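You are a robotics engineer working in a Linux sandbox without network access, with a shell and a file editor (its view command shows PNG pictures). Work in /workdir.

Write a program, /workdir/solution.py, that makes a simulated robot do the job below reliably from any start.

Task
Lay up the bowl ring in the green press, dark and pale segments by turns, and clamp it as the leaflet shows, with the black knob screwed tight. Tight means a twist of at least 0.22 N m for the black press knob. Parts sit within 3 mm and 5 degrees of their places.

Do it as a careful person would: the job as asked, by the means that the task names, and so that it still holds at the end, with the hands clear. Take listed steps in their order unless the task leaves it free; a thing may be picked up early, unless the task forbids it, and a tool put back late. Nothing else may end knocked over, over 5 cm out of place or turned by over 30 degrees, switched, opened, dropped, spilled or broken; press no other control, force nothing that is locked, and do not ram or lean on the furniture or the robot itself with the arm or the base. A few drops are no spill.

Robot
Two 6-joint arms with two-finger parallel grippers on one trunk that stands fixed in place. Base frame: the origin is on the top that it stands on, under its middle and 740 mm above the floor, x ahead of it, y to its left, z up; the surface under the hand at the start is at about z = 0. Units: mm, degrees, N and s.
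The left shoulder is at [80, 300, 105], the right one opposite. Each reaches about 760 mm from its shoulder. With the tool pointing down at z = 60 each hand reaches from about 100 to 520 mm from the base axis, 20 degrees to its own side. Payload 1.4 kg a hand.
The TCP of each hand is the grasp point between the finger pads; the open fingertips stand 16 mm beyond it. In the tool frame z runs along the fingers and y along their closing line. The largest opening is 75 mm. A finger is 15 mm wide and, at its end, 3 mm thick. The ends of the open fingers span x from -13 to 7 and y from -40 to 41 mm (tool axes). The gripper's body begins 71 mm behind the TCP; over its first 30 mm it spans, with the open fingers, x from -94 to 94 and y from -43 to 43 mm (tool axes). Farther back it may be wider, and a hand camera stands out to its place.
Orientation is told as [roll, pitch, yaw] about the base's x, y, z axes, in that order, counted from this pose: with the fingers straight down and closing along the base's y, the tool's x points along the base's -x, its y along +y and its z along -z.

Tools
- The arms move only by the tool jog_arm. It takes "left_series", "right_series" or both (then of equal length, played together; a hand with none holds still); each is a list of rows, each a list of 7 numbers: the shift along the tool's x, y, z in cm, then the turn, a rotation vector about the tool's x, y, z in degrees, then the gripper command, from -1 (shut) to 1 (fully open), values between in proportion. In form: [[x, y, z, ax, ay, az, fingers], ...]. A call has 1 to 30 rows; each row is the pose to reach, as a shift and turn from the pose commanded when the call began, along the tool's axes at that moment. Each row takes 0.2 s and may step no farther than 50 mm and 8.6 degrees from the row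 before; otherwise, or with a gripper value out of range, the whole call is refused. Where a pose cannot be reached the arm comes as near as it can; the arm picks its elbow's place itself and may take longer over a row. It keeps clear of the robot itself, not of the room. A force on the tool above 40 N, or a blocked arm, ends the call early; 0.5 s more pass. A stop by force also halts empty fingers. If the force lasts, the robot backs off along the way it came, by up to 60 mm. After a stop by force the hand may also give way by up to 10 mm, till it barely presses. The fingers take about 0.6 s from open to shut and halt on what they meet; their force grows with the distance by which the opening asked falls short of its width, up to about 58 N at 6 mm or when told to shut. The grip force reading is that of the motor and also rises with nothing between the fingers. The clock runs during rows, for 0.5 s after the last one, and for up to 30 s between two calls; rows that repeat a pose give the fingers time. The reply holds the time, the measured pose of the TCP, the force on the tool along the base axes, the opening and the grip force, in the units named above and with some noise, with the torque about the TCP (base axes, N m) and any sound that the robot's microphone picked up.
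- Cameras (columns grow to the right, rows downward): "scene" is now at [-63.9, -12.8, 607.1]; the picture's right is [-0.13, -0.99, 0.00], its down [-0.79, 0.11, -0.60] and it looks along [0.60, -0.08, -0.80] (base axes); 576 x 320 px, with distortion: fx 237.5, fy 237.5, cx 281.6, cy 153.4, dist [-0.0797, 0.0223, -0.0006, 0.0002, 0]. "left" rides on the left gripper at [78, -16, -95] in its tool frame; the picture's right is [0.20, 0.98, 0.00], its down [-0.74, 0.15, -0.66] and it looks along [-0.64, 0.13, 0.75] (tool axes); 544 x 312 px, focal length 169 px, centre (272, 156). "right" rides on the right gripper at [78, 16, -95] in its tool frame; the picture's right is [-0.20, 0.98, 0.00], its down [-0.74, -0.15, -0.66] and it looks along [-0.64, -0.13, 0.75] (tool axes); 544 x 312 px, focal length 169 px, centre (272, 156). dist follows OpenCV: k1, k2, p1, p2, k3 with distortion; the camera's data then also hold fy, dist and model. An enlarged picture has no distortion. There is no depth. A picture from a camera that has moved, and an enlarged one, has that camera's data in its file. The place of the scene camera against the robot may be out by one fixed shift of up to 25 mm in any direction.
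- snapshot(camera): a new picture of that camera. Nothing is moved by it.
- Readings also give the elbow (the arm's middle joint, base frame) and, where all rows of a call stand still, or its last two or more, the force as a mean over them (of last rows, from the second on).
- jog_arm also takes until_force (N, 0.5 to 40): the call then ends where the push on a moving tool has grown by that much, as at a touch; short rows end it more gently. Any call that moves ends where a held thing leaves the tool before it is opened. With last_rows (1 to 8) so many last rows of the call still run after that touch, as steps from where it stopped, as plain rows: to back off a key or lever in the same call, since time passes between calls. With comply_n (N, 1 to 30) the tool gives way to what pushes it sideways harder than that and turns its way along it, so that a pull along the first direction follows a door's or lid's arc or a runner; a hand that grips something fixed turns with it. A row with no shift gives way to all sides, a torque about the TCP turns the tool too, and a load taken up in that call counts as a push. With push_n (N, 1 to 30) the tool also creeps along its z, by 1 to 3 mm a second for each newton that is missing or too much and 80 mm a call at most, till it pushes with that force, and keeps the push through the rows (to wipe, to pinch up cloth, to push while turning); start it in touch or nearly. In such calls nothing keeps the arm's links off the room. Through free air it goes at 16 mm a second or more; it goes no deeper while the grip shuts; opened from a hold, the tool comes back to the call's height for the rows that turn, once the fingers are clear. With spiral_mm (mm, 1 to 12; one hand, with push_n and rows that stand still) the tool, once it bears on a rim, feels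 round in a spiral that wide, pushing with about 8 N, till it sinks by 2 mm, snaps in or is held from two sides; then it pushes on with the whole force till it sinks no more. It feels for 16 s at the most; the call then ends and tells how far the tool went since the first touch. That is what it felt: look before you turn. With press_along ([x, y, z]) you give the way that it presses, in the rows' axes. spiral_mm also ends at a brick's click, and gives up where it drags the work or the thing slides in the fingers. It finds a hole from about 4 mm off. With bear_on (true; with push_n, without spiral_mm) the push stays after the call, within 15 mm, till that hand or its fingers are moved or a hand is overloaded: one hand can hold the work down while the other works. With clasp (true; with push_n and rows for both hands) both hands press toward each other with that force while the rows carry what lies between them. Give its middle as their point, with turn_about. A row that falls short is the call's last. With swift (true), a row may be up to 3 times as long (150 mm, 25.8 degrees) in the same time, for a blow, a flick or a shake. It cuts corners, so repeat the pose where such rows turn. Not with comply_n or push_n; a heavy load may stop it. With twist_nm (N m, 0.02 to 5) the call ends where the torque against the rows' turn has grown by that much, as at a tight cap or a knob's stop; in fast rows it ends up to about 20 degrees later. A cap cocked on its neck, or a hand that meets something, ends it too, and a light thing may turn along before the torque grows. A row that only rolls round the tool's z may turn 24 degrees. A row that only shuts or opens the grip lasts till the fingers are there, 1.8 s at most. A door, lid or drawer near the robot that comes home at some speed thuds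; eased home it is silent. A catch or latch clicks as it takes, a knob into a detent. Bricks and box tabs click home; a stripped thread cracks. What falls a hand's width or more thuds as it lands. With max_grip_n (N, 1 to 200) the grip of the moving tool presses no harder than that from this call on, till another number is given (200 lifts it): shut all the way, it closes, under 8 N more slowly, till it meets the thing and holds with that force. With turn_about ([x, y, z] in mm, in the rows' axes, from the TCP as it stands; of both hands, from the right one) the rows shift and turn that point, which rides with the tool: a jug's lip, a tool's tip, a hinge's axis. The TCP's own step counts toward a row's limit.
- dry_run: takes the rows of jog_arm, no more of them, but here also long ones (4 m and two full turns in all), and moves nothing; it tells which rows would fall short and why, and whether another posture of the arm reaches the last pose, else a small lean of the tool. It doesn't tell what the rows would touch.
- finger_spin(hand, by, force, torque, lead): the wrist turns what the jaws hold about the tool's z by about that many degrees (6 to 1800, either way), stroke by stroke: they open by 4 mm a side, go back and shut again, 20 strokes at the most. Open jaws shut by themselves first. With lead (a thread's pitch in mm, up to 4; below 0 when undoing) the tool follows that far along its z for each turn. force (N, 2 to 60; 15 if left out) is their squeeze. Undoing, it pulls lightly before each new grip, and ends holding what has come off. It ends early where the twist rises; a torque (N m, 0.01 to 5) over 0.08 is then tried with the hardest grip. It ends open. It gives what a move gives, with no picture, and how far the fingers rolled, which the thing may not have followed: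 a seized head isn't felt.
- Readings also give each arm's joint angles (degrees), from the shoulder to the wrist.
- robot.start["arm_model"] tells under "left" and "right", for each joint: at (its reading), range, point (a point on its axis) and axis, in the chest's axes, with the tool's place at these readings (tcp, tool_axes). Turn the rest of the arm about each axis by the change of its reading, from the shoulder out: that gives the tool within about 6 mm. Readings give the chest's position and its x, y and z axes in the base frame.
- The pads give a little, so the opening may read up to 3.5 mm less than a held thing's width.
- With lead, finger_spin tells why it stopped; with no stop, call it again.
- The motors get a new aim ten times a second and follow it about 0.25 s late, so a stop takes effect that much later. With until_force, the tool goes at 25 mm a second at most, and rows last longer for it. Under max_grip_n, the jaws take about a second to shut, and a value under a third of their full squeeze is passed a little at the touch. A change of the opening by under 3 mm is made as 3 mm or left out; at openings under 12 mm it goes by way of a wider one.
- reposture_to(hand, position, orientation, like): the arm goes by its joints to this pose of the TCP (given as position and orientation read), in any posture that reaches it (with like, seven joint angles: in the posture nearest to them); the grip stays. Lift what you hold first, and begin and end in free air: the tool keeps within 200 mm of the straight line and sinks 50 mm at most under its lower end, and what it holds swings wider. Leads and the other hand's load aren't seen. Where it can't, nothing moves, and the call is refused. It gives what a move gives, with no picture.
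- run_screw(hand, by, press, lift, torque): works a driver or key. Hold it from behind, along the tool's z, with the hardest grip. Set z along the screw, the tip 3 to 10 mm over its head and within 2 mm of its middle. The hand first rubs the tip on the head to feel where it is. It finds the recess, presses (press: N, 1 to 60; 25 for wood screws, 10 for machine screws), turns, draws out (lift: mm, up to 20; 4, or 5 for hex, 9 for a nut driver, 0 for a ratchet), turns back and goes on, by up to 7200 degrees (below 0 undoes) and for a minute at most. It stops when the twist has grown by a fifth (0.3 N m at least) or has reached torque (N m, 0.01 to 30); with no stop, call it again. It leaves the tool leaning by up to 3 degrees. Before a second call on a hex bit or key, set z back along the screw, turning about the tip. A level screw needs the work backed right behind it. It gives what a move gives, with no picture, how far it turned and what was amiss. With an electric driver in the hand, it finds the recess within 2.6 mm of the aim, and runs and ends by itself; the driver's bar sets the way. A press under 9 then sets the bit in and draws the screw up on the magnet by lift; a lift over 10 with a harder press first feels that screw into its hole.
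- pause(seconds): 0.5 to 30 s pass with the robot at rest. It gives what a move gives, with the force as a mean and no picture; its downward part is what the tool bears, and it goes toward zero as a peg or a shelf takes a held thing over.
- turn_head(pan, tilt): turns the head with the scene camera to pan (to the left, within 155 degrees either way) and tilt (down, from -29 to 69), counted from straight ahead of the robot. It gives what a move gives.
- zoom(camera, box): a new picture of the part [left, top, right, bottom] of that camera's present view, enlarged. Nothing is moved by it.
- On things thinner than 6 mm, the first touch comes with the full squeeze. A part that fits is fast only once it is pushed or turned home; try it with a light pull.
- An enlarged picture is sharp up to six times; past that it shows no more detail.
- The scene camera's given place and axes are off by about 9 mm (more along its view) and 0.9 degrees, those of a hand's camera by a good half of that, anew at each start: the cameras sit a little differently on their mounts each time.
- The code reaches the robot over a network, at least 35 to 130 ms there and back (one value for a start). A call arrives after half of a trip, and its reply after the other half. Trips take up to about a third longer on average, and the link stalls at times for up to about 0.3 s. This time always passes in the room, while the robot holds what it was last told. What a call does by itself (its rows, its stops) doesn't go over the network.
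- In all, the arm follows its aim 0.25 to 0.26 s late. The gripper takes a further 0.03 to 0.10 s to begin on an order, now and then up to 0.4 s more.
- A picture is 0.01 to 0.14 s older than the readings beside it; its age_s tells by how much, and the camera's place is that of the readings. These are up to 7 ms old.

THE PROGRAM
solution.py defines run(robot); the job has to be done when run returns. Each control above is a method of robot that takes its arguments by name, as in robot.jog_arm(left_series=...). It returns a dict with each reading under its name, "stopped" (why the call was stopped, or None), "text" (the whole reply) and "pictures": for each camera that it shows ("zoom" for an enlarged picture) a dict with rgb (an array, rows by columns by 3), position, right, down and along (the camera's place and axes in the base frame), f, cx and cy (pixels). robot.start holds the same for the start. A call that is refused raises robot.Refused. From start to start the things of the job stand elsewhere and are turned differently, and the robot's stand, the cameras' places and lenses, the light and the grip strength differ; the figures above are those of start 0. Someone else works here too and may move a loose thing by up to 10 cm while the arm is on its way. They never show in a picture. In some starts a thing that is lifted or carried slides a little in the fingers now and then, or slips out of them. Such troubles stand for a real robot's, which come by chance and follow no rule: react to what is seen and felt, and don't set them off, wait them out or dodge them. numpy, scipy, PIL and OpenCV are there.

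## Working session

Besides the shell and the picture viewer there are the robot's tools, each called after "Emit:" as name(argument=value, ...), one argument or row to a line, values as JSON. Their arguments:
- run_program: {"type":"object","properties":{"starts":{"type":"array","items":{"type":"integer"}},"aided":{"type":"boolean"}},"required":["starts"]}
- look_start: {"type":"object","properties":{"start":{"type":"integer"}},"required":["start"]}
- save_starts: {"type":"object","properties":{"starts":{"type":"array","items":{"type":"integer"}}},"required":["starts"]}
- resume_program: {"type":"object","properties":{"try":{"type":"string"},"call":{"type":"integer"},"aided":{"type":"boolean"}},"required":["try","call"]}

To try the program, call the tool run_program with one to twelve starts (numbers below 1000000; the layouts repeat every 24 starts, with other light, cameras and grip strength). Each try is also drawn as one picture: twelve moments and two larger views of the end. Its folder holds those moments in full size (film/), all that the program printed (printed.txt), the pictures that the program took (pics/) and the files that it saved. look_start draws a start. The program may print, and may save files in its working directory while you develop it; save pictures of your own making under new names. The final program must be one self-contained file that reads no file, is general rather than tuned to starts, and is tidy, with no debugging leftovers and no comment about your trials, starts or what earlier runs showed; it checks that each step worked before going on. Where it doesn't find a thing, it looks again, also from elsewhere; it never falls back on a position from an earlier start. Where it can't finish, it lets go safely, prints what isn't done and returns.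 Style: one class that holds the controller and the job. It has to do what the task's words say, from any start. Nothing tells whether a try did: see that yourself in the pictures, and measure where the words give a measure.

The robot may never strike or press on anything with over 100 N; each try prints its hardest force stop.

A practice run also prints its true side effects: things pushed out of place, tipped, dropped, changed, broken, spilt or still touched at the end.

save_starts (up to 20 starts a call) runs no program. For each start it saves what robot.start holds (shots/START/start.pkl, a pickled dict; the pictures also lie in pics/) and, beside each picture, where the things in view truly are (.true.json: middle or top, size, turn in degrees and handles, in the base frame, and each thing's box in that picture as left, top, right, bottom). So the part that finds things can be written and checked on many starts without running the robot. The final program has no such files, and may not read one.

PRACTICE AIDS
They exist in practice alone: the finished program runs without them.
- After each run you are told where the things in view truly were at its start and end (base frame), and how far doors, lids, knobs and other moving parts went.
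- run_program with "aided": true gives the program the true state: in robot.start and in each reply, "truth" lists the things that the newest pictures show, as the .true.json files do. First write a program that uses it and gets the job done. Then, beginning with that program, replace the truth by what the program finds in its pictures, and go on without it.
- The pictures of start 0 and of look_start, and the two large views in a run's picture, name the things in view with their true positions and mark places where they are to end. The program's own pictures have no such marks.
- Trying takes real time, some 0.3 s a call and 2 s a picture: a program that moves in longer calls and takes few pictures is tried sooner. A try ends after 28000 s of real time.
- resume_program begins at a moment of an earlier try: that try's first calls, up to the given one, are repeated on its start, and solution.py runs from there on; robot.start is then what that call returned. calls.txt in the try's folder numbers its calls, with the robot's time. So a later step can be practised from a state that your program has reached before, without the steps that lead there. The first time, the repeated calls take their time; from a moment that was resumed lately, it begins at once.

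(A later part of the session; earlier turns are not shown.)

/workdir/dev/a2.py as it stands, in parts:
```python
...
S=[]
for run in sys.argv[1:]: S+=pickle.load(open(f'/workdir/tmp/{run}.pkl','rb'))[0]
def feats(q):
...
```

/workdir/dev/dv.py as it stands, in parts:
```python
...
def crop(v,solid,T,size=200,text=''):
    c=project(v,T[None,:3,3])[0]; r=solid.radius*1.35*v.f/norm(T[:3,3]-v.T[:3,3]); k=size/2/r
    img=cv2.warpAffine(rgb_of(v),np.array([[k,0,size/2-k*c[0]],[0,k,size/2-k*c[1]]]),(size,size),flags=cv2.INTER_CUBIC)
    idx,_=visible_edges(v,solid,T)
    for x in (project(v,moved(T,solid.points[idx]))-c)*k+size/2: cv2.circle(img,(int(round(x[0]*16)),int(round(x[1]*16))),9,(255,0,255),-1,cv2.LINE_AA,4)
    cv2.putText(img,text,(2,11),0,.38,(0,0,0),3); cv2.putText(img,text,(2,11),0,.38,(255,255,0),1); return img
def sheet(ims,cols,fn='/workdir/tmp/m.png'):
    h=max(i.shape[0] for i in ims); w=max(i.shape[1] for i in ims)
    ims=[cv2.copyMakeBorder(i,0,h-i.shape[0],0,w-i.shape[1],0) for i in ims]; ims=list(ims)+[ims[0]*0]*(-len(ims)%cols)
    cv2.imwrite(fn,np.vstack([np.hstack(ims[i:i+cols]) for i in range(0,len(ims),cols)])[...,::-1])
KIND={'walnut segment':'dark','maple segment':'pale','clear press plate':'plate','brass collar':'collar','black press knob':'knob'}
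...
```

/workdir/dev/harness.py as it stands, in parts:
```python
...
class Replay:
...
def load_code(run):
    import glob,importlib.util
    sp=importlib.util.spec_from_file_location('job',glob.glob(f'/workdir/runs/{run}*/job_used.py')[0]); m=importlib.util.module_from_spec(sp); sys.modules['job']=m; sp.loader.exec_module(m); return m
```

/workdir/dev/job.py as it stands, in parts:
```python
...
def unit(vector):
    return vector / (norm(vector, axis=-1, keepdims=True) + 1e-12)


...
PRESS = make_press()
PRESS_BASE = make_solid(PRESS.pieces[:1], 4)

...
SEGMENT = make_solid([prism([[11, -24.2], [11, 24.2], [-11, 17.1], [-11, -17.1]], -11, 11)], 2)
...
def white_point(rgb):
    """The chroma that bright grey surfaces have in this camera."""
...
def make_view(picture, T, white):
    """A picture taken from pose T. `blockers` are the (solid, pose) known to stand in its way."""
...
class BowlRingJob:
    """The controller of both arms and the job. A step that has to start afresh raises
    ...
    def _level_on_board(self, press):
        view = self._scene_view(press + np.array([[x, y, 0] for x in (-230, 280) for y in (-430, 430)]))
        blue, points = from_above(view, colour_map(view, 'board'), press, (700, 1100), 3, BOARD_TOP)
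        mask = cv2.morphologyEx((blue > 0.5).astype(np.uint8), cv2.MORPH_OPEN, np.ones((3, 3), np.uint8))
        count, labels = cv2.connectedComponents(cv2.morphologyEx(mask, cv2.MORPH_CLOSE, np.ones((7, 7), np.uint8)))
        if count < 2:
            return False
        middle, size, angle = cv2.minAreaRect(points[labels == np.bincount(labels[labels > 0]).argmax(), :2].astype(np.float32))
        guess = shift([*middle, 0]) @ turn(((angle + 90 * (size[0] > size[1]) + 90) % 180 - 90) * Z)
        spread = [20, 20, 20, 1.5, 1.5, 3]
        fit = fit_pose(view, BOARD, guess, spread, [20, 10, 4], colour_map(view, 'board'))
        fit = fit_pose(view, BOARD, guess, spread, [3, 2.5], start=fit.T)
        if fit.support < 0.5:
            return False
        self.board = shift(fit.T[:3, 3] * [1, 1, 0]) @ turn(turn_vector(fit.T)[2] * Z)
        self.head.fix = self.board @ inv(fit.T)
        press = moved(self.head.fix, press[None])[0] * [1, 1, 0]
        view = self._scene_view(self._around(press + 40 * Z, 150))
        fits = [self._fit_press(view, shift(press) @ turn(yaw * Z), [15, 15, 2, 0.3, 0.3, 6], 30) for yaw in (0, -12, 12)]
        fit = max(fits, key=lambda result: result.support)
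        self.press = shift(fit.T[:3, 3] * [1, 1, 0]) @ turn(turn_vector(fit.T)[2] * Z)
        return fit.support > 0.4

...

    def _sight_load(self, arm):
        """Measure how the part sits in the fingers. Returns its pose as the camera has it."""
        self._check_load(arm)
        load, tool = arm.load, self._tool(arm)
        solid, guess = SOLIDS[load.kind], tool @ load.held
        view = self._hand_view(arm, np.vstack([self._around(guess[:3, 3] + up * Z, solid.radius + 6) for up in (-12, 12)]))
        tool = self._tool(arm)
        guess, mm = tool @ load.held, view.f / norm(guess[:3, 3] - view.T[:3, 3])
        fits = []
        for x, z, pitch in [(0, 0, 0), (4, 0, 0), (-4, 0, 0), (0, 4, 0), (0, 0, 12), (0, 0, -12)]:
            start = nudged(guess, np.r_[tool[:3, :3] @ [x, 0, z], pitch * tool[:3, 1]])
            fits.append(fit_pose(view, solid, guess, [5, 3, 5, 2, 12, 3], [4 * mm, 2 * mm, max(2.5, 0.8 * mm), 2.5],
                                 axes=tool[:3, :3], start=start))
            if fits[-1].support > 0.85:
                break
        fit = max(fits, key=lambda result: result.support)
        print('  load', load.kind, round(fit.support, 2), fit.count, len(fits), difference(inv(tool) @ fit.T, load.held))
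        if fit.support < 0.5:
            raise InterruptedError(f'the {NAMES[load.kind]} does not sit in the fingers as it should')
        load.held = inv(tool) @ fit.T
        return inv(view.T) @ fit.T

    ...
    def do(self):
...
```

```bash
cd /workdir; for r in runs/013*; do echo $r; cat $r/out.txt; done
```

```text
runs/013_start12
dark right [ 228. -434.   25.] direct 0.1 0 48.2
  take dark 22 [-0.3  1.   0.3  0.3  0.1  0. ]
  load dark 0.89 72 1 [ 0.1  0.3 -0.3 -0.6 -0.4 -0. ]
  press True [ 1.6 -0.4  0.2 -0.  -0.2 -0.2]
    in [-1.4  0.6  8.6] [-0.1  0.  -0.2]
    inside [-0.7  0.   8.9] [-0.2 -0.1  0.1]
    after [ 0.3 -0.7  1.4] [-1.7 -2.2  0.1]
    after [ 1.4 -0.3  1.3] [-1.9 -2.9 -0. ]
    after [ 2.1 -0.8  1.3] [-2.4 -3.6  0. ]
    after [ 2.4 -0.9  1.1] [-2.6 -4.1  0.1]
    after [-0.4 -1.5  0.9] [-2.8 -3.5  0.1]
    after [ 2.1 -1.5  1.1] [-3.1 -4.5  0. ]
  review dark 0.94 126 [ 0.1 -3.1  1.9] [-6.6 -3.3 -0.9]
Starting this step afresh: a segment does not sit right.
dark right [ 271. -239.   42.] direct 0.2 8 75.5
  take dark 22 [-0.5  0.6 -0.1 -0.   0.6 -0. ]
  load dark 0.9 73 1 [-0.5 -0.4  2.7 -0.8 -8.  -0.8]
  press True [ 0.6 -0.2  0.   0.1  0.2 -0.2]
    in [-1.3  0.5  8.8] [ 0.1  0.1 -0.1]
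    inside [-0.8  0.1  8.2] [-0.1 -0.2  0.1]
    after [ 0.2 -1.   0.6] [-1.5 -2.   0.1]
    after [ 1.4 -1.2  0.8] [-1.4 -2.4  0.1]
  review dark 0.98 124 [-0.3 -1.2  1. ] [-5. -2. -2.]
Starting this step afresh: a segment does not sit right.
dark right [ 272. -240.   41.] direct 0.2 7 99.7
  take dark 22 [-0.1  0.4 -0.8  0.1  0.4 -0.2]
  load dark 0.99 74 1 [-0.1 -1.   2.   2.3 -8.2 -0.8]
  press True [ 0.3 -0.1  0.2  0.1  0.2 -0.2]
    in [-0.3 -0.1  8.1] [ 0.2  0.1 -0.4]
    inside [-0.3 -0.1  8.1] [ 0.2  0.1 -0.4]
    after [ 0.6 -0.2 -1.3] [-1.4 -1.7 -0.7]
    after [ 2.4 -0.3 -1.7] [-1.4 -2.2 -0.7]
  review dark 0.99 127 [-0.4 -1.2  0.3] [-1.5 -1.2 -0.8]
dark right [300.  24.  24.] direct 0.1 2 122.1
  take dark 22 [ 0.  -0.3 -1.  -0.1  0.5 -0.4]
  load dark 0.98 71 1 [-0.1 -0.1 -0.7 -1.3 -0.  -0.7]
  press True [ 0.1  1.4  0.7  0.  -0.2  0.2]
    in [0.9 1.  9.7] [ 0.3 -0.2 -0. ]
    inside [-0.7 -0.   8.2] [-0.1  0.6 -0.1]
    after [ 0.1  0.5 -1.2] [-1.3  0.7 -0.1]
    after [ 1.3  0.1 -0.9] [-1.4  0.5 -0.3]
  review dark 0.97 127 [ 0.3 -0.6 -0.3] [ 1.  -1.4 -1. ]
Traceback (most recent call last):
  File "solution.py", line 17, in run
    else: j.do()
          ~~~~^^
  File "/workdir/dev/job.py", line 1527, in do
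    self._assemble()
    ~~~~~~~~~~~~~~^^
  File "/workdir/dev/job.py", line 1507, in _assemble
    plan = self._approach(kind)
  File "/workdir/dev/job.py", line 1253, in _approach
    self._travel(arm, hover, hold=3)
    ~~~~~~~~~~~~^^^^^^^^^^^^^^^^^^^^
  File "/workdir/dev/job.py", line 788, in _travel
    steps = difference(ends[1:], ends[:-1])
  File "/workdir/dev/job.py", line 45, in difference
    return np.concatenate([A[..., :3, 3] - B[..., :3, 3], turn_vector(A @ inv(B))], -1)
                                                          ~~~~~~~~~~~^^^^^^^^^^^^
  File "/workdir/dev/job.py", line 36, in turn_vector
    return Rotation.from_matrix(T[..., :3, :3]).as_rotvec(degrees=True)
           ~~~~~~~~~~~~~~~~~~~~^^^^^^^^^^^^^^^^
  File "scipy/spatial/transform/_rotation.pyx", line 1159, in scipy.spatial.transform._rotation.Rotation.from_matrix
numpy.linalg.LinAlgError: SVD did not converge

runs/013_start4
dark right [291. -73.  24.] direct 0.2 1 47.1
  take dark 22 [-0.4 -0.1  0.3 -0.5  0.1  0.2]
  load dark 0.93 69 1 [-0.7 -0.9 -0.6 -0.5 -0.5  0. ]
  press True [ 0.8 -0.7  0.3  0.1 -0.1 -0.1]
    in [-1.2  0.1  6. ] [0.1 0.2 0. ]
    inside [-0.5 -0.4  6.8] [ 0.1 -0.  -0. ]
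    after [-0.5 -1.   1.9] [-0.   0.6 -0.1]
    after [-0.1 -1.6  2. ] [-0.1  0.5 -0.2]
    after [ 0.2 -1.8  2. ] [-0.1  0.4 -0.2]
    after [ 0.5 -2.   2.1] [-0.1  0.4 -0.2]
    after [-1.7 -0.8  1.9] [ 0.1  0.9 -0.1]
    after [ 0.3 -0.9  1.9] [-0.2  0.4 -0.1]
  review dark 0.95 122 [ 0.8 -1.4  0.5] [ 0.9  7.  -2.2]
Starting this step afresh: a segment does not sit right.
dark right [ 446. -228.   39.] direct 0.1 8 73.6
  take dark 22 [ 0.1 -0.8  0.1  0.1 -0.1 -0.3]
  load dark 0.91 71 1 [-1.  -0.3 -0.4  0.4  0.3  0.2]
  press True [-0.1 -1.1 -0.5  0.1  0.2 -0.2]
    in [-0.8 -1.2 10.4] [ 0.1 -0.3 -0.6]
    inside [-0.9  0.4  9. ] [ 0.5 -0.  -0.1]
    after [ 0.7  0.9 -1.2] [ 0.2  0.7 -0.1]
    after [ 1.   0.2 -1.3] [ 0.1  0.7 -0.1]
  review dark 0.95 127 [ 0.3  0.4 -0.4] [ 1.   0.4 -0.2]
dark right [294.  76.  26.] direct 0.1 1 93.1
  take dark 22 [ 0.6  0.8 -0.6  0.4  0.2 -0.2]
  load dark 0.93 69 1 [-0.5  0.4 -1.1 -1.4 -0.1 -0.6]
  press True [ 0.7 -0.4 -0.1  0.1  0.1  0.3]
    in [ 0.9 -0.3  8.5] [-0.   0.1  0.2]
    inside [-0.2  0.1  8.4] [ 0.2  1.  -0.3]
    after [-0.7  0.5 -1.2] [-1.   1.2 -0.3]
    after [ 0.5  0.4 -1.1] [-1.   1.  -0.3]
  review dark 0.98 127 [ 0.1 -0.9 -0.3] [ 0.7 -0.8 -1.2]
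dark right [406.   1.  24.] direct 0.3 4 121.6
  take dark 22 [-0.1  0.1  1.4 -0.5  0.   0.2]
  load dark 0.94 69 1 [-0.6 -0.7 -1.3  0.  -0.4  0.8]
  press True [-1.6  0.8  0.7  0.1 -0.   0.3]
    in [-0.9 -1.1  7.9] [ 0.3 -0.2 -0.1]
    inside [-0.9 -0.3  8.1] [ 0.7 -0.2  0.1]
    after [-0.4 -0.3 -0.6] [-0.1 -1.7  0. ]
    after [ 0.9 -0.6 -0.4] [-0.1 -2.   0.1]
  review dark 0.92 117 [-0.2 -0.2 -0. ] [ 0.1 -0.7  0.1]
dark right [ 284. -480.   25.] direct 0.6 11 147.5
  take dark 22 [-0.4  0.2  0.5  0.3 -0.4 -0.2]
  load dark 0.91 73 1 [ 0.  -0.8  0.3  1.9 -0.2  0.5]
  press True [ 1.2 -1.2  0.1 -0.   0.5 -0.2]
    in [-2.   1.4  6.6] [ 0.5  0.3 -0.3]
    inside [-0.4  0.1  8.1] [-0.3  0.2  0. ]
    after [-0.6  0.3  1.5] [0.4 0.9 0.1]
    after [-0.2  0.5  1.3] [0.5 0.8 0. ]
    after [ 0.6 -0.7 -1.7] [ 0.5  0.8 -0.1]
  review dark 0.96 92 [ 0.1  0.2 -0.8] [-0.8  1.2  0.3]
dark left [524.  87.  21.] transfer 8.9 11 198.3
  take dark 22 [-0.3 -0.2  0.1 -0.  -0.1  0.2]
  load dark 0.94 72 1 [ 0.6  0.8 -0.7  0.3  1.   0.9]
  down [-2.   1.7  2.1  0.1  0.1  0.1] 11
dark right [433. -67.  24.] direct 0.3 0 224.0
  take dark 22 [-0.4 -0.5 -0.3  0.1  0.5  0. ]
  load dark 0.75 79 6 [ 2.   1.4 -3.2  1.  -1.2  0.9]
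  press True [-0.4  0.6  0.4  0.   0.1  0.2]
    in [ 0.4 -1.   8.1] [-0.4  0.3 -0.1]
    inside [-0.2  0.1  7.2] [0.2 0.6 0.1]
    after [-0.5 -0.2  4.8] [0.6 0.6 0.2]
    after [ 0.8 -0.1  4.9] [0.9 0.1 0.2]
    after [1.1 0.5 5. ] [ 1.2 -0.1  0.3]
    after [0.9 0.8 5.3] [ 1.7 -0.5  0.1]
    after [-1.3 -0.3  5.2] [2.  0.  0.1]
    after [0.8 0.3 5.7] [ 2.7 -0.9  0.1]
  review dark 0.79 99 [-0.4  1.   2.6] [1.9 0.3 2. ]
Starting this step afresh: a segment does not sit right.
dark right [ 334. -188.   39.] direct 0.6 10 260.8
  take dark 22 [ 0.4  0.1  0.3 -0.1  0.3  0.3]
  load dark 0.87 73 1 [ 0.  -0.3 -1.1  0.5  0.4  1.7]
  press True [-0.2  0.6 -0.1 -0.1 -0.2  0.1]
    in [ 0.5 -1.4  8.2] [-0.3  0.1 -0.2]
    inside [-0.2  0.4  8.7] [0.2 0.4 0.1]
    after [-1.  -0.5 -0.3] [ 1.3 -0.1  0.1]
    after [0.6 0.4 0. ] [ 1.5 -0.5  0.1]
  review dark 0.97 86 [0.1 1.2 0.1] [-0.3 -0.3  0.5]
pale right [341. -51.  26.] direct 0.1 0 279.2
  take pale 22 [-0.7  0.4 -0.3 -0.3 -0.   0.1]
  load pale 0.85 70 1 [-1.  -1.5  0.6 -0.5 -0.3  0.2]
  press True [ 0.3 -0.4 -1.3  0.4  0.1 -0.2]
    glide [17.7 -0.5  7.6] [ 0.  -0.1  0.2]
    entry [17.7 -0.5  7.6] [ 0.  -0.1  0.2]
    in [ 2.5 -0.3  7.1] [ 0.3 -0.3  0.2]
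    inside [-1.   0.   7.9] [ 1.   0.9 -0.1]
    after [ 0.9  2.1 -1.6] [ 0.6  1.2 -0. ]
    after [ 1.6  1.5 -1.5] [ 0.5  1.  -0.1]
  review dark 0.98 81 [ 0.6  0.3 -0.2] [ 0.  -1.  -0.6]
  review dark 0.88 134 [ 0.3 -1.4  3.8] [ 2.1 -1.  -0.1]
  review pale 0.97 102 [ 0.1 -0.9  2.3] [-0.4 -0.1  0.3]
Starting this step afresh: a segment does not sit right.
dark right [ 400. -288.   42.] direct 0.1 2 308.5
  take dark 22 [ 0.2  0.2  0.8  0.4 -0.4 -0.3]
  load dark 0.98 70 1 [-2.7 -0.1  4.3 -3.3  1.2 -0.4]
  press True [-0.2 -0.1 -0.9  0.3 -0.3 -0.1]
    glide [19.8 -1.   5.8] [-0.3 -0.2 -0.2]
    entry [17.6 -0.1  7.7] [ 0.4  0.8 -0.2]
    in [0.5 1.8 6.1] [-0.1  0.2  0.1]
    inside [-0.8 -0.1  8.2] [-0.2  0.8 -0.2]
    after [-0.9 -0.6  0.9] [-1.4  1.1 -0.3]
    after [-0.3 -0.5  0.9] [-1.4  0.9 -0.3]
  review pale 0.94 100 [0.3 0.4 0.8] [ 0.9 -0.4 -0.4]
  review dark 0.96 99 [-1.  -1.7  2.4] [-1.4 -5.7 -0.6]
Starting this step afresh: a segment does not sit right.
dark right [ 401. -285.   41.] direct 0.1 7 334.3
  take dark 22 [-0.1 -0.5  0.9 -0.3  0.3  0.2]
  load dark 0.93 73 1 [-0.2 -0.8  2.1  1.6 -0.1 -0.4]
  press True [-0.2 -0.4 -0.6  0.2 -0.2 -0.3]
    glide [17.  -0.4  6.5] [ 0.1  0.1 -0.3]
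    entry [17.5 -0.1  7.6] [ 0.4  0.  -0.1]
    in [-0.6 -2.4  5.1] [-0.6  0.2  0.2]
    inside [-0.   0.3  7.7] [ 0.5  0.3 -0.1]
    after [ 0.2  1.2 -1.8] [-0.5  0.7 -0.2]
    after [ 0.9  0.5 -1.5] [-0.7  0.3 -0.1]
  review pale 0.98 101 [0.1 0.3 0.9] [ 1.  -0.5  0.8]
  review dark 0.97 99 [-0.2 -0.6  1.6] [ 1.5 -0.1 -0. ]
pale right [ 287. -377.   26.] direct 0.1 0 362.6
  take pale 22 [ 0.3 -0.4  0.7 -0.   0.3 -0.1]
  opening 0.0
Starting this step afresh: the fingers missed the pale segment.
pale right [263.  14.  28.] direct 0.1 2 378.0
  take pale 22 [-0.4 -0.6 -0.1  0.   0.  -0.3]
  load pale 0.85 73 1 [-0.9  0.7  1.9  1.1 -1.   0.3]
  press True [ 0.1 -0.2 -0.5  0.  -0.  -0. ]
    glide [17.1  0.5  6.7] [-0.1  0.3 -0. ]
    entry [17.3 -1.1  8.3] [-0.4  0.1 -0.1]
    in [ 0.5 -1.4  5.9] [ 0.1  0.3 -0.1]
    inside [-0.7  0.   7.5] [0.4 0.4 0.1]
    after [ 0.2 -0.2 -1.2] [0.7 1.1 0.1]
    after [ 0.5  0.3 -0.9] [0.8 1.1 0.1]
  review dark 0.98 101 [0.5 0.2 0.2] [-1.2 -0.4  0.2]
  review dark 0.95 106 [0.1 1.1 1.1] [-1.6  0.5  1.4]
  review pale 0.97 110 [0.5 1.5 2. ] [-1.3  0.3 -0.1]
pale right [407. 100.  27.] direct 1.1 7 411.1
  take pale 22 [-0.7 -0.1  0.1 -0.6  0.2 -0.1]
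  load pale 0.83 74 6 [ 2.3 -0.6 -0.9  0.7  0.1  0.6]
  press True [ 0.5  0.6  0.4 -0.2 -0.   0.3]
    glide [16.5  1.4  8.9] [ 0.2  0.  -0.1]
    entry [17.4 -0.2  7.6] [-0.5 -0.2 -0.1]
    in [ 0.6 -0.1  9.4] [0.1 0.1 0.1]
    inside [-0.5  0.4  7.6] [-0.2  0.7 -0.2]
    after [-0.8  1.6  0.1] [-1.   0.4 -0.2]
    after [0.9 0.6 0.3] [-1.2 -0.1 -0.3]
  review dark 0.97 111 [0.3 0.5 2.3] [ 4.6 -0.5  0.8]
  review dark 0.97 96 [ 0.3  0.9 -0. ] [ 0.2 -1.   0.7]
  review pale 0.99 105 [-0.2 -0.5  3.2] [-1.5 -0.4 -0.3]
Starting this step afresh: a segment does not sit right.
dark right [ 331. -262.   40.] direct 0.0 1 447.5
  take dark 22 [ 0.3  0.2 -0.2  0.2 -0.3  0.1]
  load dark 0.95 70 1 [-2.  -1.3  2.2  0.6  0.7  0.7]
  press True [ 0.5 -0.2  0.5  0.1  0.6  0.1]
    in [-0.7  1.4  6.5] [-0.   0.  -0.4]
    inside [-0.3 -0.4  7.9] [-0.6  0.2 -0. ]
    after [ 0.1 -0.2 -1. ] [-1.5 -1.1 -0.1]
    after [ 1.9 -0.  -1.2] [-1.5 -1.7 -0.1]
  review dark 0.93 127 [-0.6 -1.5  3.6] [ 1.  -1.8  0. ]
Starting this step afresh: a segment does not sit right.
dark right [ 330. -260.   43.] direct 0.1 1 468.8
  take dark 22 [-0.1  1.2  0.8  0.2  0.1  0.2]
  load dark 0.95 72 1 [-3.3 -0.8  6.  -1.3  0.2 -0.4]
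  press True [ 0.5 -0.1  0.5  0.2  0.5  0. ]
    in [-0.7  1.1  8.6] [ 0.2 -0.   0.3]
    inside [-0.4  0.6  8.4] [-0.4  0.  -0.2]
    after [-0.3  0.4 -0.8] [-1.4 -1.4 -0.2]
    after [ 1.6  0.2 -0.7] [-1.4 -1.9 -0.2]
  review dark 0.9 99 [-0.9 -1.6  3.6] [ 1.3 -0.9  0. ]
Starting this step afresh: a segment does not sit right.
dark right [ 331. -260.   43.] direct 0.1 1 488.1
  take dark 22 [-0.1  0.4  0.5  0.   0.2 -0.1]
  load dark 0.98 72 1 [-2.9 -0.9  5.7  1.5  0.6 -0.2]
  press True [ 0.9 -0.3  0.9  0.1  0.7 -0. ]
    in [-0.2  0.3  6.7] [ 0.1 -0.1  0.2]
    inside [-0.2  0.3  6.7] [ 0.1 -0.1  0.2]
    after [-0.6  0.6 -1.4] [-0.7 -1.3  0.2]
    after [ 0.6  0.7 -1.8] [-0.6 -1.6  0.2]
  review dark 0.96 99 [-0.5  0.2  1.7] [ 0.3 -1.5  0.2]
pale right [ 362. -285.   42.] direct 0.0 1 506.5
  take pale 22 [ 0.5  0.2  0.6 -0.3 -0.3 -0.2]
  load pale 0.82 67 6 [-2.9 -0.8  3.7 -0.4 -0.7  0.5]
  press True [ 0.1  0.5  0.6 -0.1  0.4  0.1]
    glide [18.3  2.9  7.5] [ 0.5 -0.  -0.3]
    entry [18.7  0.5  8.1] [-0.1  0.3 -0.5]
    in [1.4 0.9 8.7] [ 0.1 -0.1  0.1]
    inside [-0.4  0.1  8.1] [-0.4  0.7 -0.1]
    after [-0.3  0.9 -0.5] [-1.5  0.4 -0.2]
    after [ 1.3 -0.  -0.4] [-1.7  0.  -0.2]
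  review dark 0.99 85 [-0.1  1.  -0.2] [ 0.4 -0.9  0.8]
  review dark 0.95 106 [ 0.1  0.7 -0.1] [ 3.6 -1.8 -0.3]
  review pale 0.99 102 [-0.4 -1.2  3.2] [-1.4 -0.6 -0.1]
Starting this step afresh: a segment does not sit right.
dark right [ 332. -262.   39.] direct 0.1 0 531.8
  take dark 22 [-1.2 -0.4  0.2 -0.1  0.3  0.1]
  load dark 0.87 70 1 [-1.3 -0.6  1.3  0.8  1.1  0.1]
  press True [ 0.6 -0.4  0.8  0.2  0.3  0.1]
    in [0.3 1.3 6.8] [-0.2 -0.1 -0. ]
    inside [-1.4  0.2  7.6] [-0.8  0.6 -0.1]
    after [-0.9  0.3 -0.6] [-1.7 -0.7 -0.1]
    after [ 0.6  0.6 -0.5] [-1.6 -1.1 -0.2]
  review dark 0.89 127 [-0.8 -2.1  4.2] [ 1.8 -1.  -0.2]
Starting this step afresh: a segment does not sit right.
dark right [ 330. -261.   39.] direct 0.1 4 552.2
  take dark 22 [-0.9  0.5 -0.1 -0.1  0.5  0.2]
  load dark 0.94 71 1 [-1.7 -0.2  1.4 -2.  -6.1 -0.5]
  press True [ 0.9 -1.   1.4  0.3  0.6 -0.3]
    in [-1.2  4.7 19.3] [ 1.4  1.3 -0.1]
    inside [-2.5  2.5 19.3] [1.2 1.4 0.1]
    after [-1.1 -1.2 19.3] [-0.9  0.2 -0.1]
    after [3.  0.4 3.7] [-1.5 -2.8 -0.1]
    after [3.  0.6 0.7] [-2.  -3.3 -0.2]
  review dark 0.88 127 [-0.2 -0.9  1.1] [-0.5 -0.9 -1.4]
Starting this step afresh: the pale segment is not where it was.
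pale right [ 366. -286.   46.] transfer 26.9 16 604.7
  take pale 22.0 [ 0.7 -0.5  0.8  0.4  0.3 -0.3]
  load pale 0.62 35 6 [-0.7 -2.3  6.  -1.  -3.4  5. ]
  down [-1.4 -0.6 -0.6 -0.4 -0.1 -0. ] 15
pale right [ 316. -378.   26.] direct 0.2 0 632.8
  take pale 22 [ 0.1  0.5  0.8  0.3 -0.2 -0.3]
  load pale 0.85 71 1 [-0.  -0.4  1.1  0.   0.1  0.1]
  press True [-1.  -0.5 -1.5 -0.3 -0.6 -0.1]
    glide [17.8  0.8  7.4] [-0.  -0.1  0. ]
    entry [17.8  0.8  7.4] [-0.  -0.1  0. ]
    in [0.6 0.5 7.6] [-0.  -0.4 -0.1]
    inside [-1.3  0.   8.2] [-0.2  0.2  0. ]
    after [-1.4 -0.1 -0.5] [ 0.1 -1.5 -0. ]
    after [ 0.3  0.  -1. ] [ 0.  -2.  -0.1]
  review dark 0.86 105 [ 0.6 -1.7  2.2] [3.6 1.9 0.9]
  review dark 0.97 83 [ 0.5 -0.5 -0.8] [ 0.  -0.5 -2. ]
  review pale 0.98 101 [-0.3 -1.5  0.7] [ 0.3 -1.4 -0.1]
Starting this step afresh: a segment does not sit right.
dark right [ 331. -187.   40.] direct 0.1 0 659.2
  take dark 22 [-1.   0.1 -0.9  0.   0.3  0.3]
  load dark 0.96 73 1 [-2.5 -1.3  2.3  1.1 -0.   0.9]
  press True [ 1.2 -0.4 -0.  -0.   0.2 -0.1]
    glide [15.8  0.   8.2] [-0.   0.2 -0.1]
    entry [17.   0.   8.3] [-0.1 -0.2 -0.2]
    in [-1.4 -0.1  9.9] [-0.3  0.1 -0.2]
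    inside [-1.4 -0.1  9.9] [-0.3  0.1 -0.2]
    after [-1.7 -0.5 -1.3] [ 1.3 -0.7 -0.2]
    after [-0.6  0.6 -0.6] [ 1.5 -1.  -0.2]
  review pale 0.97 110 [-0.   1.7  1.5] [-0.3 -0.5  0.7]
  review dark 0.98 69 [-0.4  0.6 -0.5] [-2.3  1.6  0.5]
pale right [ 321. -448.   26.] direct 0.2 1 683.8
  take pale 22 [ 0.5  0.1  1.  -0.7  0.1  0.2]
  load pale 0.86 76 1 [ 1.  -0.6  1.3  1.   0.2  0.8]
  press True [ 1.3 -0.4  0.1  0.1  0.1 -0.3]
    glide [18.4 -0.4  8.2] [-0.3 -0.1 -0.2]
    entry [18.4 -0.4  8.2] [-0.3 -0.1 -0.2]
    in [-0.9 -0.1  7.5] [ 0.2  0.1 -0.4]
    inside [-0.9 -0.1  7.5] [ 0.2  0.1 -0.4]
    after [-0.8 -1.  -0.2] [ 1.1  0.3 -0.4]
    after [ 0.1 -0.2  0. ] [ 1.3  0.1 -0.3]
  review dark 0.98 78 [-0.   0.9 -0.1] [-0.2 -0.2  0.3]
  review dark 0.94 111 [-0.1  1.4  1.5] [-1.5 -0.1  1.1]
  review pale 0.98 112 [0.1 2.  2.4] [0.3 0.4 0.7]
pale right [ 293. -549.   27.] direct 0.5 0 726.1
  take pale 22 [-0.3  0.1  0.2  0.1  0.  -0.2]
  load pale 0.83 70 6 [-1.3 -0.9  1.6  0.   1.  -0. ]
  press True [ 0.9 -0.4  1.1 -0.   0.3 -0.1]
    glide [19.   1.5  7.5] [ 0.1 -0.2  0. ]
    entry [17.4  0.8  7.3] [-0.2  0.5 -0.1]
    in [0.6 0.4 8. ] [ 0.2 -0.3  0.1]
    inside [-0.6  0.7  8.4] [0.2 0.5 0. ]
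    after [-0.3  1.5 -0.3] [-0.9 -0.1  0. ]
    after [ 1.5  1.2 -0.2] [-1.  -0.4 -0.1]
  review dark 0.97 84 [-0.1  1.5 -0.2] [ 1.1 -0.7  1.2]
  review dark 0.93 134 [0.6 0.1 1. ] [ 2.7 -0.7 -0.1]
  review pale 0.97 103 [-0.7 -1.7  4. ] [-1.5 -1.2  0.2]
Starting this step afresh: a segment does not sit right.
pale right [ 360. -284.   44.] direct 0.1 4 755.0
  take pale 22 [ 0.9 -0.4  0.4  0.2 -0.4 -0.2]
  load pale 0.94 69 1 [-4.5 -0.4  5.3  2.  -2.4 -0.8]
  press True [ 0.   1.3  0.7 -0.2  0.4 -0.1]
    glide [15.6  1.1  8.4] [0.4 0.2 0.2]
    entry [17.1  0.7  8.5] [ 0.4 -0.4  0.2]
    in [0.1 0.6 9.3] [0.3 0.1 0.3]
    inside [-0.   0.5  8. ] [-0.1  0.4 -0.3]
    after [-0.5 -0.4 -0.8] [-1.7  0.1 -0.2]
    after [ 1.3 -0.6 -0.9] [-1.7 -0.3 -0.4]
  review dark 0.96 87 [ 0.   1.7 -0.3] [ 2.3 -1.5  2. ]
  review dark 0.97 134 [ 0.5 -0.2  1.2] [ 0.8 -0.4  0. ]
  review pale 0.98 103 [-0.2 -1.1  3.3] [-0.6  0.2 -0.2]
Starting this step afresh: a segment does not sit right.
pale right [ 362. -285.   43.] direct 0.1 0 778.1
  take pale 22 [-0.6  0.5 -1.2 -0.   0.3  0.3]
  load pale 0.86 75 1 [-2.3 -0.2  4.6 -0.5 -1.2 -0.4]
  press True [0.4 0.5 0.9 0.  0.5 0.2]
    glide [17.2  1.2  8.7] [0.5 0.  0.3]
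    entry [17.2  1.2  8.7] [0.5 0.  0.3]
    in [-0.6  0.1  9.5] [0.  0.  0.2]
    inside [-0.6  0.1  9.5] [0.  0.  0.2]
    after [-1.1  0.3 -0.9] [-1.5 -0.2 -0. ]
    after [ 0.2 -0.7 -0.8] [-1.7 -0.5 -0. ]
  review dark 0.97 96 [ 0.2  1.8 -0.5] [ 1.2 -1.3  2.1]
  review dark 0.94 130 [0.7 0.3 1.3] [ 3.1 -0.8  0.1]
  review pale 0.98 104 [-0.5 -1.5  4.5] [-1.7 -1.1 -0.6]
Starting this step afresh: a segment does not sit right.
dark right [ 329. -258.   45.] direct 0.0 0 798.2
  take dark 22 [-0.2 -0.1  0.8  0.5  0.2 -0. ]
  load dark 1.0 64 1 [-5.1 -0.6  7.3  2.6 -2.1 -0.5]
  press True [-0.8 -0.1 -0.   0.4  0.1  0.3]
    glide [15.4  0.6  9. ] [ 0.4  0.3 -0.3]
    entry [17.8 -1.2  7.2] [-0.1 -0.6  0.1]
    in [-0.1  1.7  7.9] [ 0.2 -0.1  0.2]
    inside [-0.2  0.1  8.4] [-0.7  0.3 -0. ]
    after [-0.7 -0.1 -2.3] [-1.7 -1.2 -0. ]
    after [ 0.4 -0.  -2.3] [-1.6 -1.5 -0. ]
  review pale 0.81 116 [ 1.1 -1.9  5.9] [-2.9  3.4  0.3]
  review dark 0.96 77 [-0.2  0.3  1.9] [ 3.5 -2.8  0.7]
Starting this step afresh: a segment does not sit right.
dark right [ 329. -258.   46.] direct 0.1 2 822.0
  take dark 22 [-0.2 -0.1  0.3  0.6 -0.1 -0.3]
  load dark 0.95 70 1 [-5.  -0.3  8.5 -0.8 -1.4 -0.3]
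  press True [ 0.5  0.7  0.6  0.   0.5 -0.2]
    in [-3.1  0.7 17.5] [0.3 1.  0.3]
    inside [-2.  -1.6 12.8] [-0.3  0.7  0.2]
    after [ 1.4 -1.5  3.9] [-1.1 -1.4  0.1]
    after [ 1.7 -1.1  3.3] [-1.1 -1.6  0.1]
    after [ 2.8 -1.8  3. ] [-1.4 -2.2  0.1]
    after [ 3.1 -2.2  2.7] [-1.6 -2.6  0.1]
    after [ 0.2 -2.6  2.4] [-1.9 -2.2  0.1]
    after [ 2.9 -1.7  2.4] [-1.9 -2.8 -0. ]
  review dark 0.8 126 [-0.2  0.5  1.6] [ 3.9 -3.3  0.4]
Starting this step afresh: a segment does not sit right.
dark right [ 333. -265.   36.] direct 0.1 1 852.7
  take dark 22 [ 0.2 -0.3  0.5  0.3 -0.2 -0.1]
  load dark 0.91 71 1 [ 0.5 -0.5 -0.9  0.3 -1.1 -0.2]
  press True [ 1.6 -0.8  0.6  0.4  0.4 -0.6]
    in [-1.1  1.7  7. ] [ 0.4 -0.  -0.5]
    inside [-0.6  0.7  8. ] [-0.1  0.2 -0.2]
    after [-0.8  0.4 -1.6] [-1.1 -1.2 -0.1]
    after [ 0.7  0.1 -1.4] [-1.  -1.6 -0. ]
  review dark 0.84 99 [-0.6 -0.4  1.9] [ 3.4 -1.5  1.2]
Starting this step afresh: a segment does not sit right.
dark right [ 329. -260.   44.] direct 0.1 1 875.6
  take dark 22 [-0.4  1.  -0.2 -0.1 -0.1  0.1]
  load dark 0.95 72 1 [-3.9 -0.7  6.6 -1.3  0.5 -0.2]
  press True [ 0.7  0.2  0.5 -0.   0.5 -0. ]
    in [-1.3  1.3  7.4] [0.  0.2 0.1]
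    inside [-1.2 -0.1  7.9] [-0.3  0.2 -0. ]
    after [-0.8 -0.6 -1.6] [-1.4 -1.3 -0.1]
    after [ 1.1 -0.7 -1.5] [-1.4 -1.8 -0.1]
  review dark 0.78 127 [-0.3  0.3  1.9] [ 5.2 -3.1  0.6]
Starting this step afresh: a segment does not sit right.
dark right [ 331. -259.   45.] direct 0.1 2 895.5
  take dark 22 [-0.5 -0.3  1.  -0.   0.3  0.2]
  load dark 0.97 65 1 [-4.8 -0.6  6.8  5.8  0.2 -0.2]
  press True [ 0.9  0.9  0.6 -0.1  0.6 -0.3]
    in [-2.   0.5  8.1] [ 0.1  0.  -0.1]
    inside [-0.6 -0.3  7.5] [ 0.1 -0.5  0.1]
    after [-1.  -0.7 -1.6] [-0.9 -1.8  0.2]
    after [-0.  -0.4 -1.5] [-0.7 -2.   0.2]
  review dark 0.83 99 [-0.4  0.4  1.5] [ 4.9 -1.1  0.9]
Starting this step afresh: a segment does not sit right.
dark right [ 330. -260.   44.] direct 0.0 1 915.3
  take dark 22 [ 0.9 -0.7  1.4  0.5 -0.7 -0.3]
  load dark 0.97 68 1 [-3.2 -0.7  6.1  1.5  0.9 -0.1]
  press True [ 0.4  0.4  0.6 -0.   0.4 -0.1]
    in [-0.8  1.   7.3] [ 0.1 -0.1  0. ]
    inside [-1.  -0.3  7.8] [-0.2 -0.  -0.1]
    after [-0.1 -0.1 -1.8] [-1.2 -1.5 -0.1]
    after [ 1.1 -0.2 -1.6] [-1.3 -2.  -0.1]
  review dark 0.83 127 [-0.2  0.2  2. ] [ 4.8 -3.2  0.2]
Starting this step afresh: a segment does not sit right.
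dark right [ 334. -271.   32.] direct 2.7 7 937.7
  take dark 22 [ 0.   0.2  0.9  0.4 -0.1 -0.1]
  load dark 0.97 70 3 [ 5.5  2.4 -6.8  0.8 20.8  1.1]
  press True [-0.4  0.7 -0.5 -0.2 -0.4  0.1]
    in [ 0.5 -7.8 19.7] [-2.   0.9  0.9]
    inside [-0.  -6.3 19.4] [-1.7  1.   0.6]
    after [-0.6 -6.1 18.8] [-2.4 -0.   0.7]
    after [-1.2 -5.8 18.7] [-3.1 -1.2  0.9]
    after [-1.  -5.6 18.7] [-3.8 -2.4  0.9]
    after [-0.4 -5.  18.7] [-4.6 -3.7  0.7]
    after [-2.8 -4.1 18.5] [-5.2 -4.4  1. ]
    after [-1.5 -4.8 18.7] [-6.1 -6.1  1. ]
  review dark 0.63 127 [-1.4 -2.3  5. ] [ 7.4 -2.9 -1.2]
Starting this step afresh: a segment does not sit right.
dark right [ 327. -258.   55.] direct 0.1 0 973.6
  take dark 22 [-0.1  0.3  0.3 -0.3 -0.1  0. ]
  load dark 0.62 66 6 [ 0.6 -0.5  9.4  1.   5.   2.1]
  press True [-0.4  0.1  0.8  0.   0.3  0.2]
    in [ 3.6 -4.4 11.3] [-1.2 -0.8  0.2]
    inside [ 3.8 -2.9 11.1] [-1.3 -0.9  0.1]
    after [ 3.3 -2.6 10.5] [-2.  -1.9  0.2]
    after [ 3.5 -2.  10.6] [-2.7 -3.3  0.2]
    after [ 3.5 -2.2 10.3] [-3.6 -4.8  0.2]
    after [ 4.2 -2.7 10.3] [-4.6 -6.4  0.2]
    after [ 2.7 -4.1 10.4] [-5.6 -7.   0.4]
    after [ 3.6 -3.5 10.3] [-6.2 -8.4  0.4]
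  review dark 0.7 127 [-0.3  0.1  4.9] [ 8.2  2.3 -0.2]
Starting this step afresh: a segment does not sit right.
dark right [ 329. -264.   51.] direct 1.1 21 1006.1
  take dark 22 [-0.3  0.7 -0.4 -0.1  0.4 -0.3]
  load dark 0.89 74 1 [ 0.  -0.7  0.5  0.  -1.8 -0.1]
  press True [ 0.1 -0.3  0.6  0.1  0.2 -0.4]
    in [-1.1  1.5  8.2] [ 0.2 -0.3 -0.2]
    inside [-0.6  1.7  8.5] [ 0.3 -0.4 -0. ]
    after [-1.7  1.1  1.9] [-0.4 -1.3  0. ]
    after [-1.1  1.8  2.1] [-0.2 -1.7  0.1]
    after [-0.6  2.   2. ] [-0.3 -2.1  0. ]
    after [-0.3  2.1  2.1] [-0.5 -2.6  0. ]
    after [-2.3  1.3  2.4] [-1.  -2.6  0. ]
    after [-1.1  1.8  2.3] [-0.8 -3.2  0.2]
  review dark 0.92 95 [-0.6  2.7 -1. ] [6.3 7.  2.3]
Starting this step afresh: a segment does not sit right.
dark right [ 334. -268.   34.] direct 0.4 4 1035.3
  take dark 22 [-1.2 -0.2  0.8 -0.5 -0.2  0. ]
  load dark 0.96 74 3 [ 2.9  0.7 -6.9  1.   6.6 -0. ]
  press True [ 0.2 -0.1  0.2 -0.   0.   0.2]
    in [ 1.5 -2.6 19.5] [-1.2  0.4  0.3]
    inside [ 1.  -2.9 19. ] [-1.2  0.4  0.2]
    after [ 0.6 -2.2 18.4] [-2.  -0.7  0.1]
    after [-0.1 -1.7 18.5] [-2.8 -1.9  0.1]
    after [ 0.6 -1.6 18.5] [-3.6 -3.1  0. ]
    after [ 1.3 -1.4 18.5] [-4.7 -4.6 -0.1]
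    after [-1.5 -3.  18.4] [-6.2 -5.1  0.1]
    after [ 0.2 -2.6 18.3] [-7.2 -6.7 -0.1]
  review dark 0.64 127 [-2.  -2.9  8. ] [ 4.3 -3.8 -0.4]
Starting this step afresh: a segment does not sit right.
dark right [ 329. -261.   54.] direct 0.1 2 1067.6
  take dark 22 [-0.9  0.8  1.4 -0.3 -0.1  0.2]
  load dark 0.54 77 6 [-10.5   1.2  13.5   1.6 -30.8  -6.4]
  press True [ 1.  -0.9  1.2  0.3  0.4 -0.4]
    in [-2.1  2.8  5.9] [ 0.5 -0.2  0.1]
    inside [-1.2 -0.4  7.8] [-0.2 -0.5  0.3]
    after [-1.8 -0.2  3.4] [-0.9 -1.   0.2]
    after [-1.3 -0.7  3.3] [-1.6 -2.  -0.2]
    after [-1.  -0.6  3. ] [-2.  -3.  -0.9]
    after [ 0.  -1.7  2.6] [-2.5 -4.5 -2. ]
    after [-1.2 -2.3  3.1] [-3. -4. -2.]
    after [-0.3 -2.4  2.6] [-3.1 -5.2 -2.8]
  review dark 0.71 85 [-1.9  0.7  1.1] [ 5.  -3.6  2.4]
Starting this step afresh: a segment does not sit right.
Starting this step afresh: the dark segment is not where it was.
Starting this step afresh: the dark segment is not where it was.
Starting this step afresh: the dark segment is not where it was.
Starting this step afresh: the dark segment is not where it was.
Starting this step afresh: the dark segment is not where it was.
dark right [ 349. -260.   36.] transfer 31.5 20 1155.2
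  take dark 22.0 [ 2.8  0.1 -9.6  0.2 -0.5 -0. ]
  opening 31.8
Starting this step afresh: the fingers missed the dark segment.
END the dark segment could not be brought to its place
```

```bash
cd /workdir/dev && cat > r1.py <<'E'
# replay a run with its own code; keep sends and fits
from harness import *
import io,contextlib,glob,os
run=sys.argv[1]; J=load_code(run); R=Replay(run); sends=[]; fits=[]
c=glob.glob(f'/workdir/runs/{run}*/cfg.json')
j=J.BowlRingJob(R); os_=j._send
def send(arm,aims,**o):
    q0,a0=arm.joints.copy(),arm.aim.copy()
    try: return os_(arm,aims,**o)
    finally: sends.append(dict(side=arm.side,q0=q0,a0=a0,aims=np.array(aims),q=arm.joints.copy(),by=[sys._getframe(i).f_code.co_name for i in (1,2,3)],load=arm.load and arm.load.kind,t=R.t,i=R.i,o=o))
j._send=send
def keep(by,view,solid,guess,f):
    fits.append(dict(by=by,view=J.Record(T=view.T,f=view.f,centre=view.centre,size=view.size,blockers=[(n,b[1]) for b in view.blockers for n in ('FINGER','BOARD','PRESS','SEGMENT','COLLAR','KNOB','PLATE') if getattr(J,n) is b[0]]),solid=solid,T=f.T,guess=guess,support=f.support,i=R.i,truth=R.truth))
of=J.fit_pose
def fp(view,solid,guess,*a,**k):
    f=of(view,solid,guess,*a,**k); by=sys._getframe(1).f_code.co_name
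    if by in('_sight_load','_review','_fit_press','_seated'): keep(by,view,[n for n in ('PRESS','PRESS_BASE','BOARD','SEGMENT','COLLAR','KNOB','PLATE') if getattr(J,n) is solid][0],guess,f)
    return f
J.fit_pose=fp
ot=j._take
def take(plan):
    fits.append(dict(by='take',T=plan.part.T,i=R.i,truth=R.truth,kind=plan.part.kind)); return ot(plan)
j._take=take
try:
    with contextlib.redirect_stdout(io.StringIO()): j.do()
except (Done,Exception) as e: print('end',repr(e))
pickle.dump((sends,fits,j.press),open(f'/workdir/tmp/{run}.pkl','wb')); print(len(sends),len(fits))
E
(OMP_NUM_THREADS=1 python r1.py 013_start12 &  OMP_NUM_THREADS=1 python r1.py 013_start4; wait) 2>&1 | tail -5
cat > a3.py <<'E'
from dv import *
import glob
def load(run):
    sends,fits,press=pickle.load(open(f'/workdir/tmp/{run}.pkl','rb')); L=pickle.load(open(glob.glob(f'/workdir/runs/{run}*/log.pkl')[0],'rb'))
    W={c:white_point(p['rgb']) for c,p in L[0][2]['pictures'].items()}
    off=[np.r_[press[:2,3]-t['centre'][:2],0] for f in fits for t in f['truth'] or [] if t['name']=='ring press'][0]
    def view(f):
        v=make_view(L[f['i']][2]['pictures']['zoom'],f['view'].T,W[L[f['i']][1]['camera']]); v.blockers=[(getattr(J,n),T) for n,T in f['view'].blockers]; return v
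    def truth(f): return min((t for t in f['truth'] if t['name'] in KIND),key=lambda t:norm(t['centre']+off-f['T'][:3,3]))
    return Record(sends=sends,fits=fits,press=press,L=L,off=off,view=view,truth=truth)
if __name__=='__main__':
  D=load(sys.argv[1]); ims=[]
  for f in D.fits:
    if f['by']=='_review':
        t=D.truth(f); T=f['T']; e=T[:3,3]-D.off-t['centre']; v=D.view(f); ray=unit(T[:3,3]-v.T[:3,3])
        if abs(e@ray)>2.5 or t['tilt']>2:
            if len(ims)<24: ims.append(crop(v,SEGMENT,T,200,f"{f['i']} z{t['centre'][2]:.0f} t{t['tilt']} ray{e@ray:.1f} {f['support']:.2f}"))
  sheet(ims,6)
  E=[]
  for f in D.fits:
    if f['by']=='take': t=D.truth(f); print(f['i'],f['kind'][0],(f['T'][:3,3]-D.off-t['centre']).round(),t['tilt'],end='; ')
E
OMP_NUM_THREADS=1 python a3.py 013_start4
```

```text
  r = _umath_linalg.det(a, signature=signature)
end LinAlgError('SVD did not converge')
75 46
end RuntimeError('the dark segment could not be brought to its place')
753 338
31 d [-2.  3. -1.] 0; 56 d [-2. -0. -1.] 8; 74 d [1. 2. 1.] 0; 97 d [ 1.  1. -1.] 0; 119 d [-0. -4. -0.] 0; 154 d [ 2. -3. -4.] 0; 170 d [-1.  1. -1.] 0; 198 d [ 1.  2. -2.] 10; 216 p [0. 0. 1.] 0; 241 d [-0. -2.  3.] 0; 266 d [0. 0. 0.] 7; 291 p [-0. -1.  1.] 0; 301 p [-0.  2.  3.] 0; 326 p [-1.  2.  2.] 0; 354 d [1. 1. 1.] 0; 375 d [-1.  2.  4.] 0; 394 d [-0.  2.  4.] 0; 411 p [-2.  1.  3.] 0; 434 d [ 0.  0. -0.] 0; 454 d [-1.  0.  0.] 0; 488 p [ 1. -2. -4.] 54; 507 p [ 0. -1.  1.] 0; 528 d [-2. -0.  1.] 0; 548 p [-1. -2.  1.] 0; 575 p [-1. -2.  2.] 0; 601 p [-4.  2.  5.] 0; 624 p [-1.  2.  4.] 0; 643 d [-1.  4.  6.] 0; 666 d [-1.  4.  7.] 0; 696 d [ 2. -2. -3.] 0; 718 d [-1.  2.  5.] 0; 738 d [-0.  4.  6.] 0; 757 d [-0.  3.  5.] 0; 779 d [ 3. -9. -7.] 0; 812 d [-2.  1.  4.] 36; 842 d [-2. -1.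 -1.] 34; 869 d [ 2. -5. -7.] 10; 899 d [-2.  1.  4.] 34; 946 d [ 11.   5. -14.] 90; 
```

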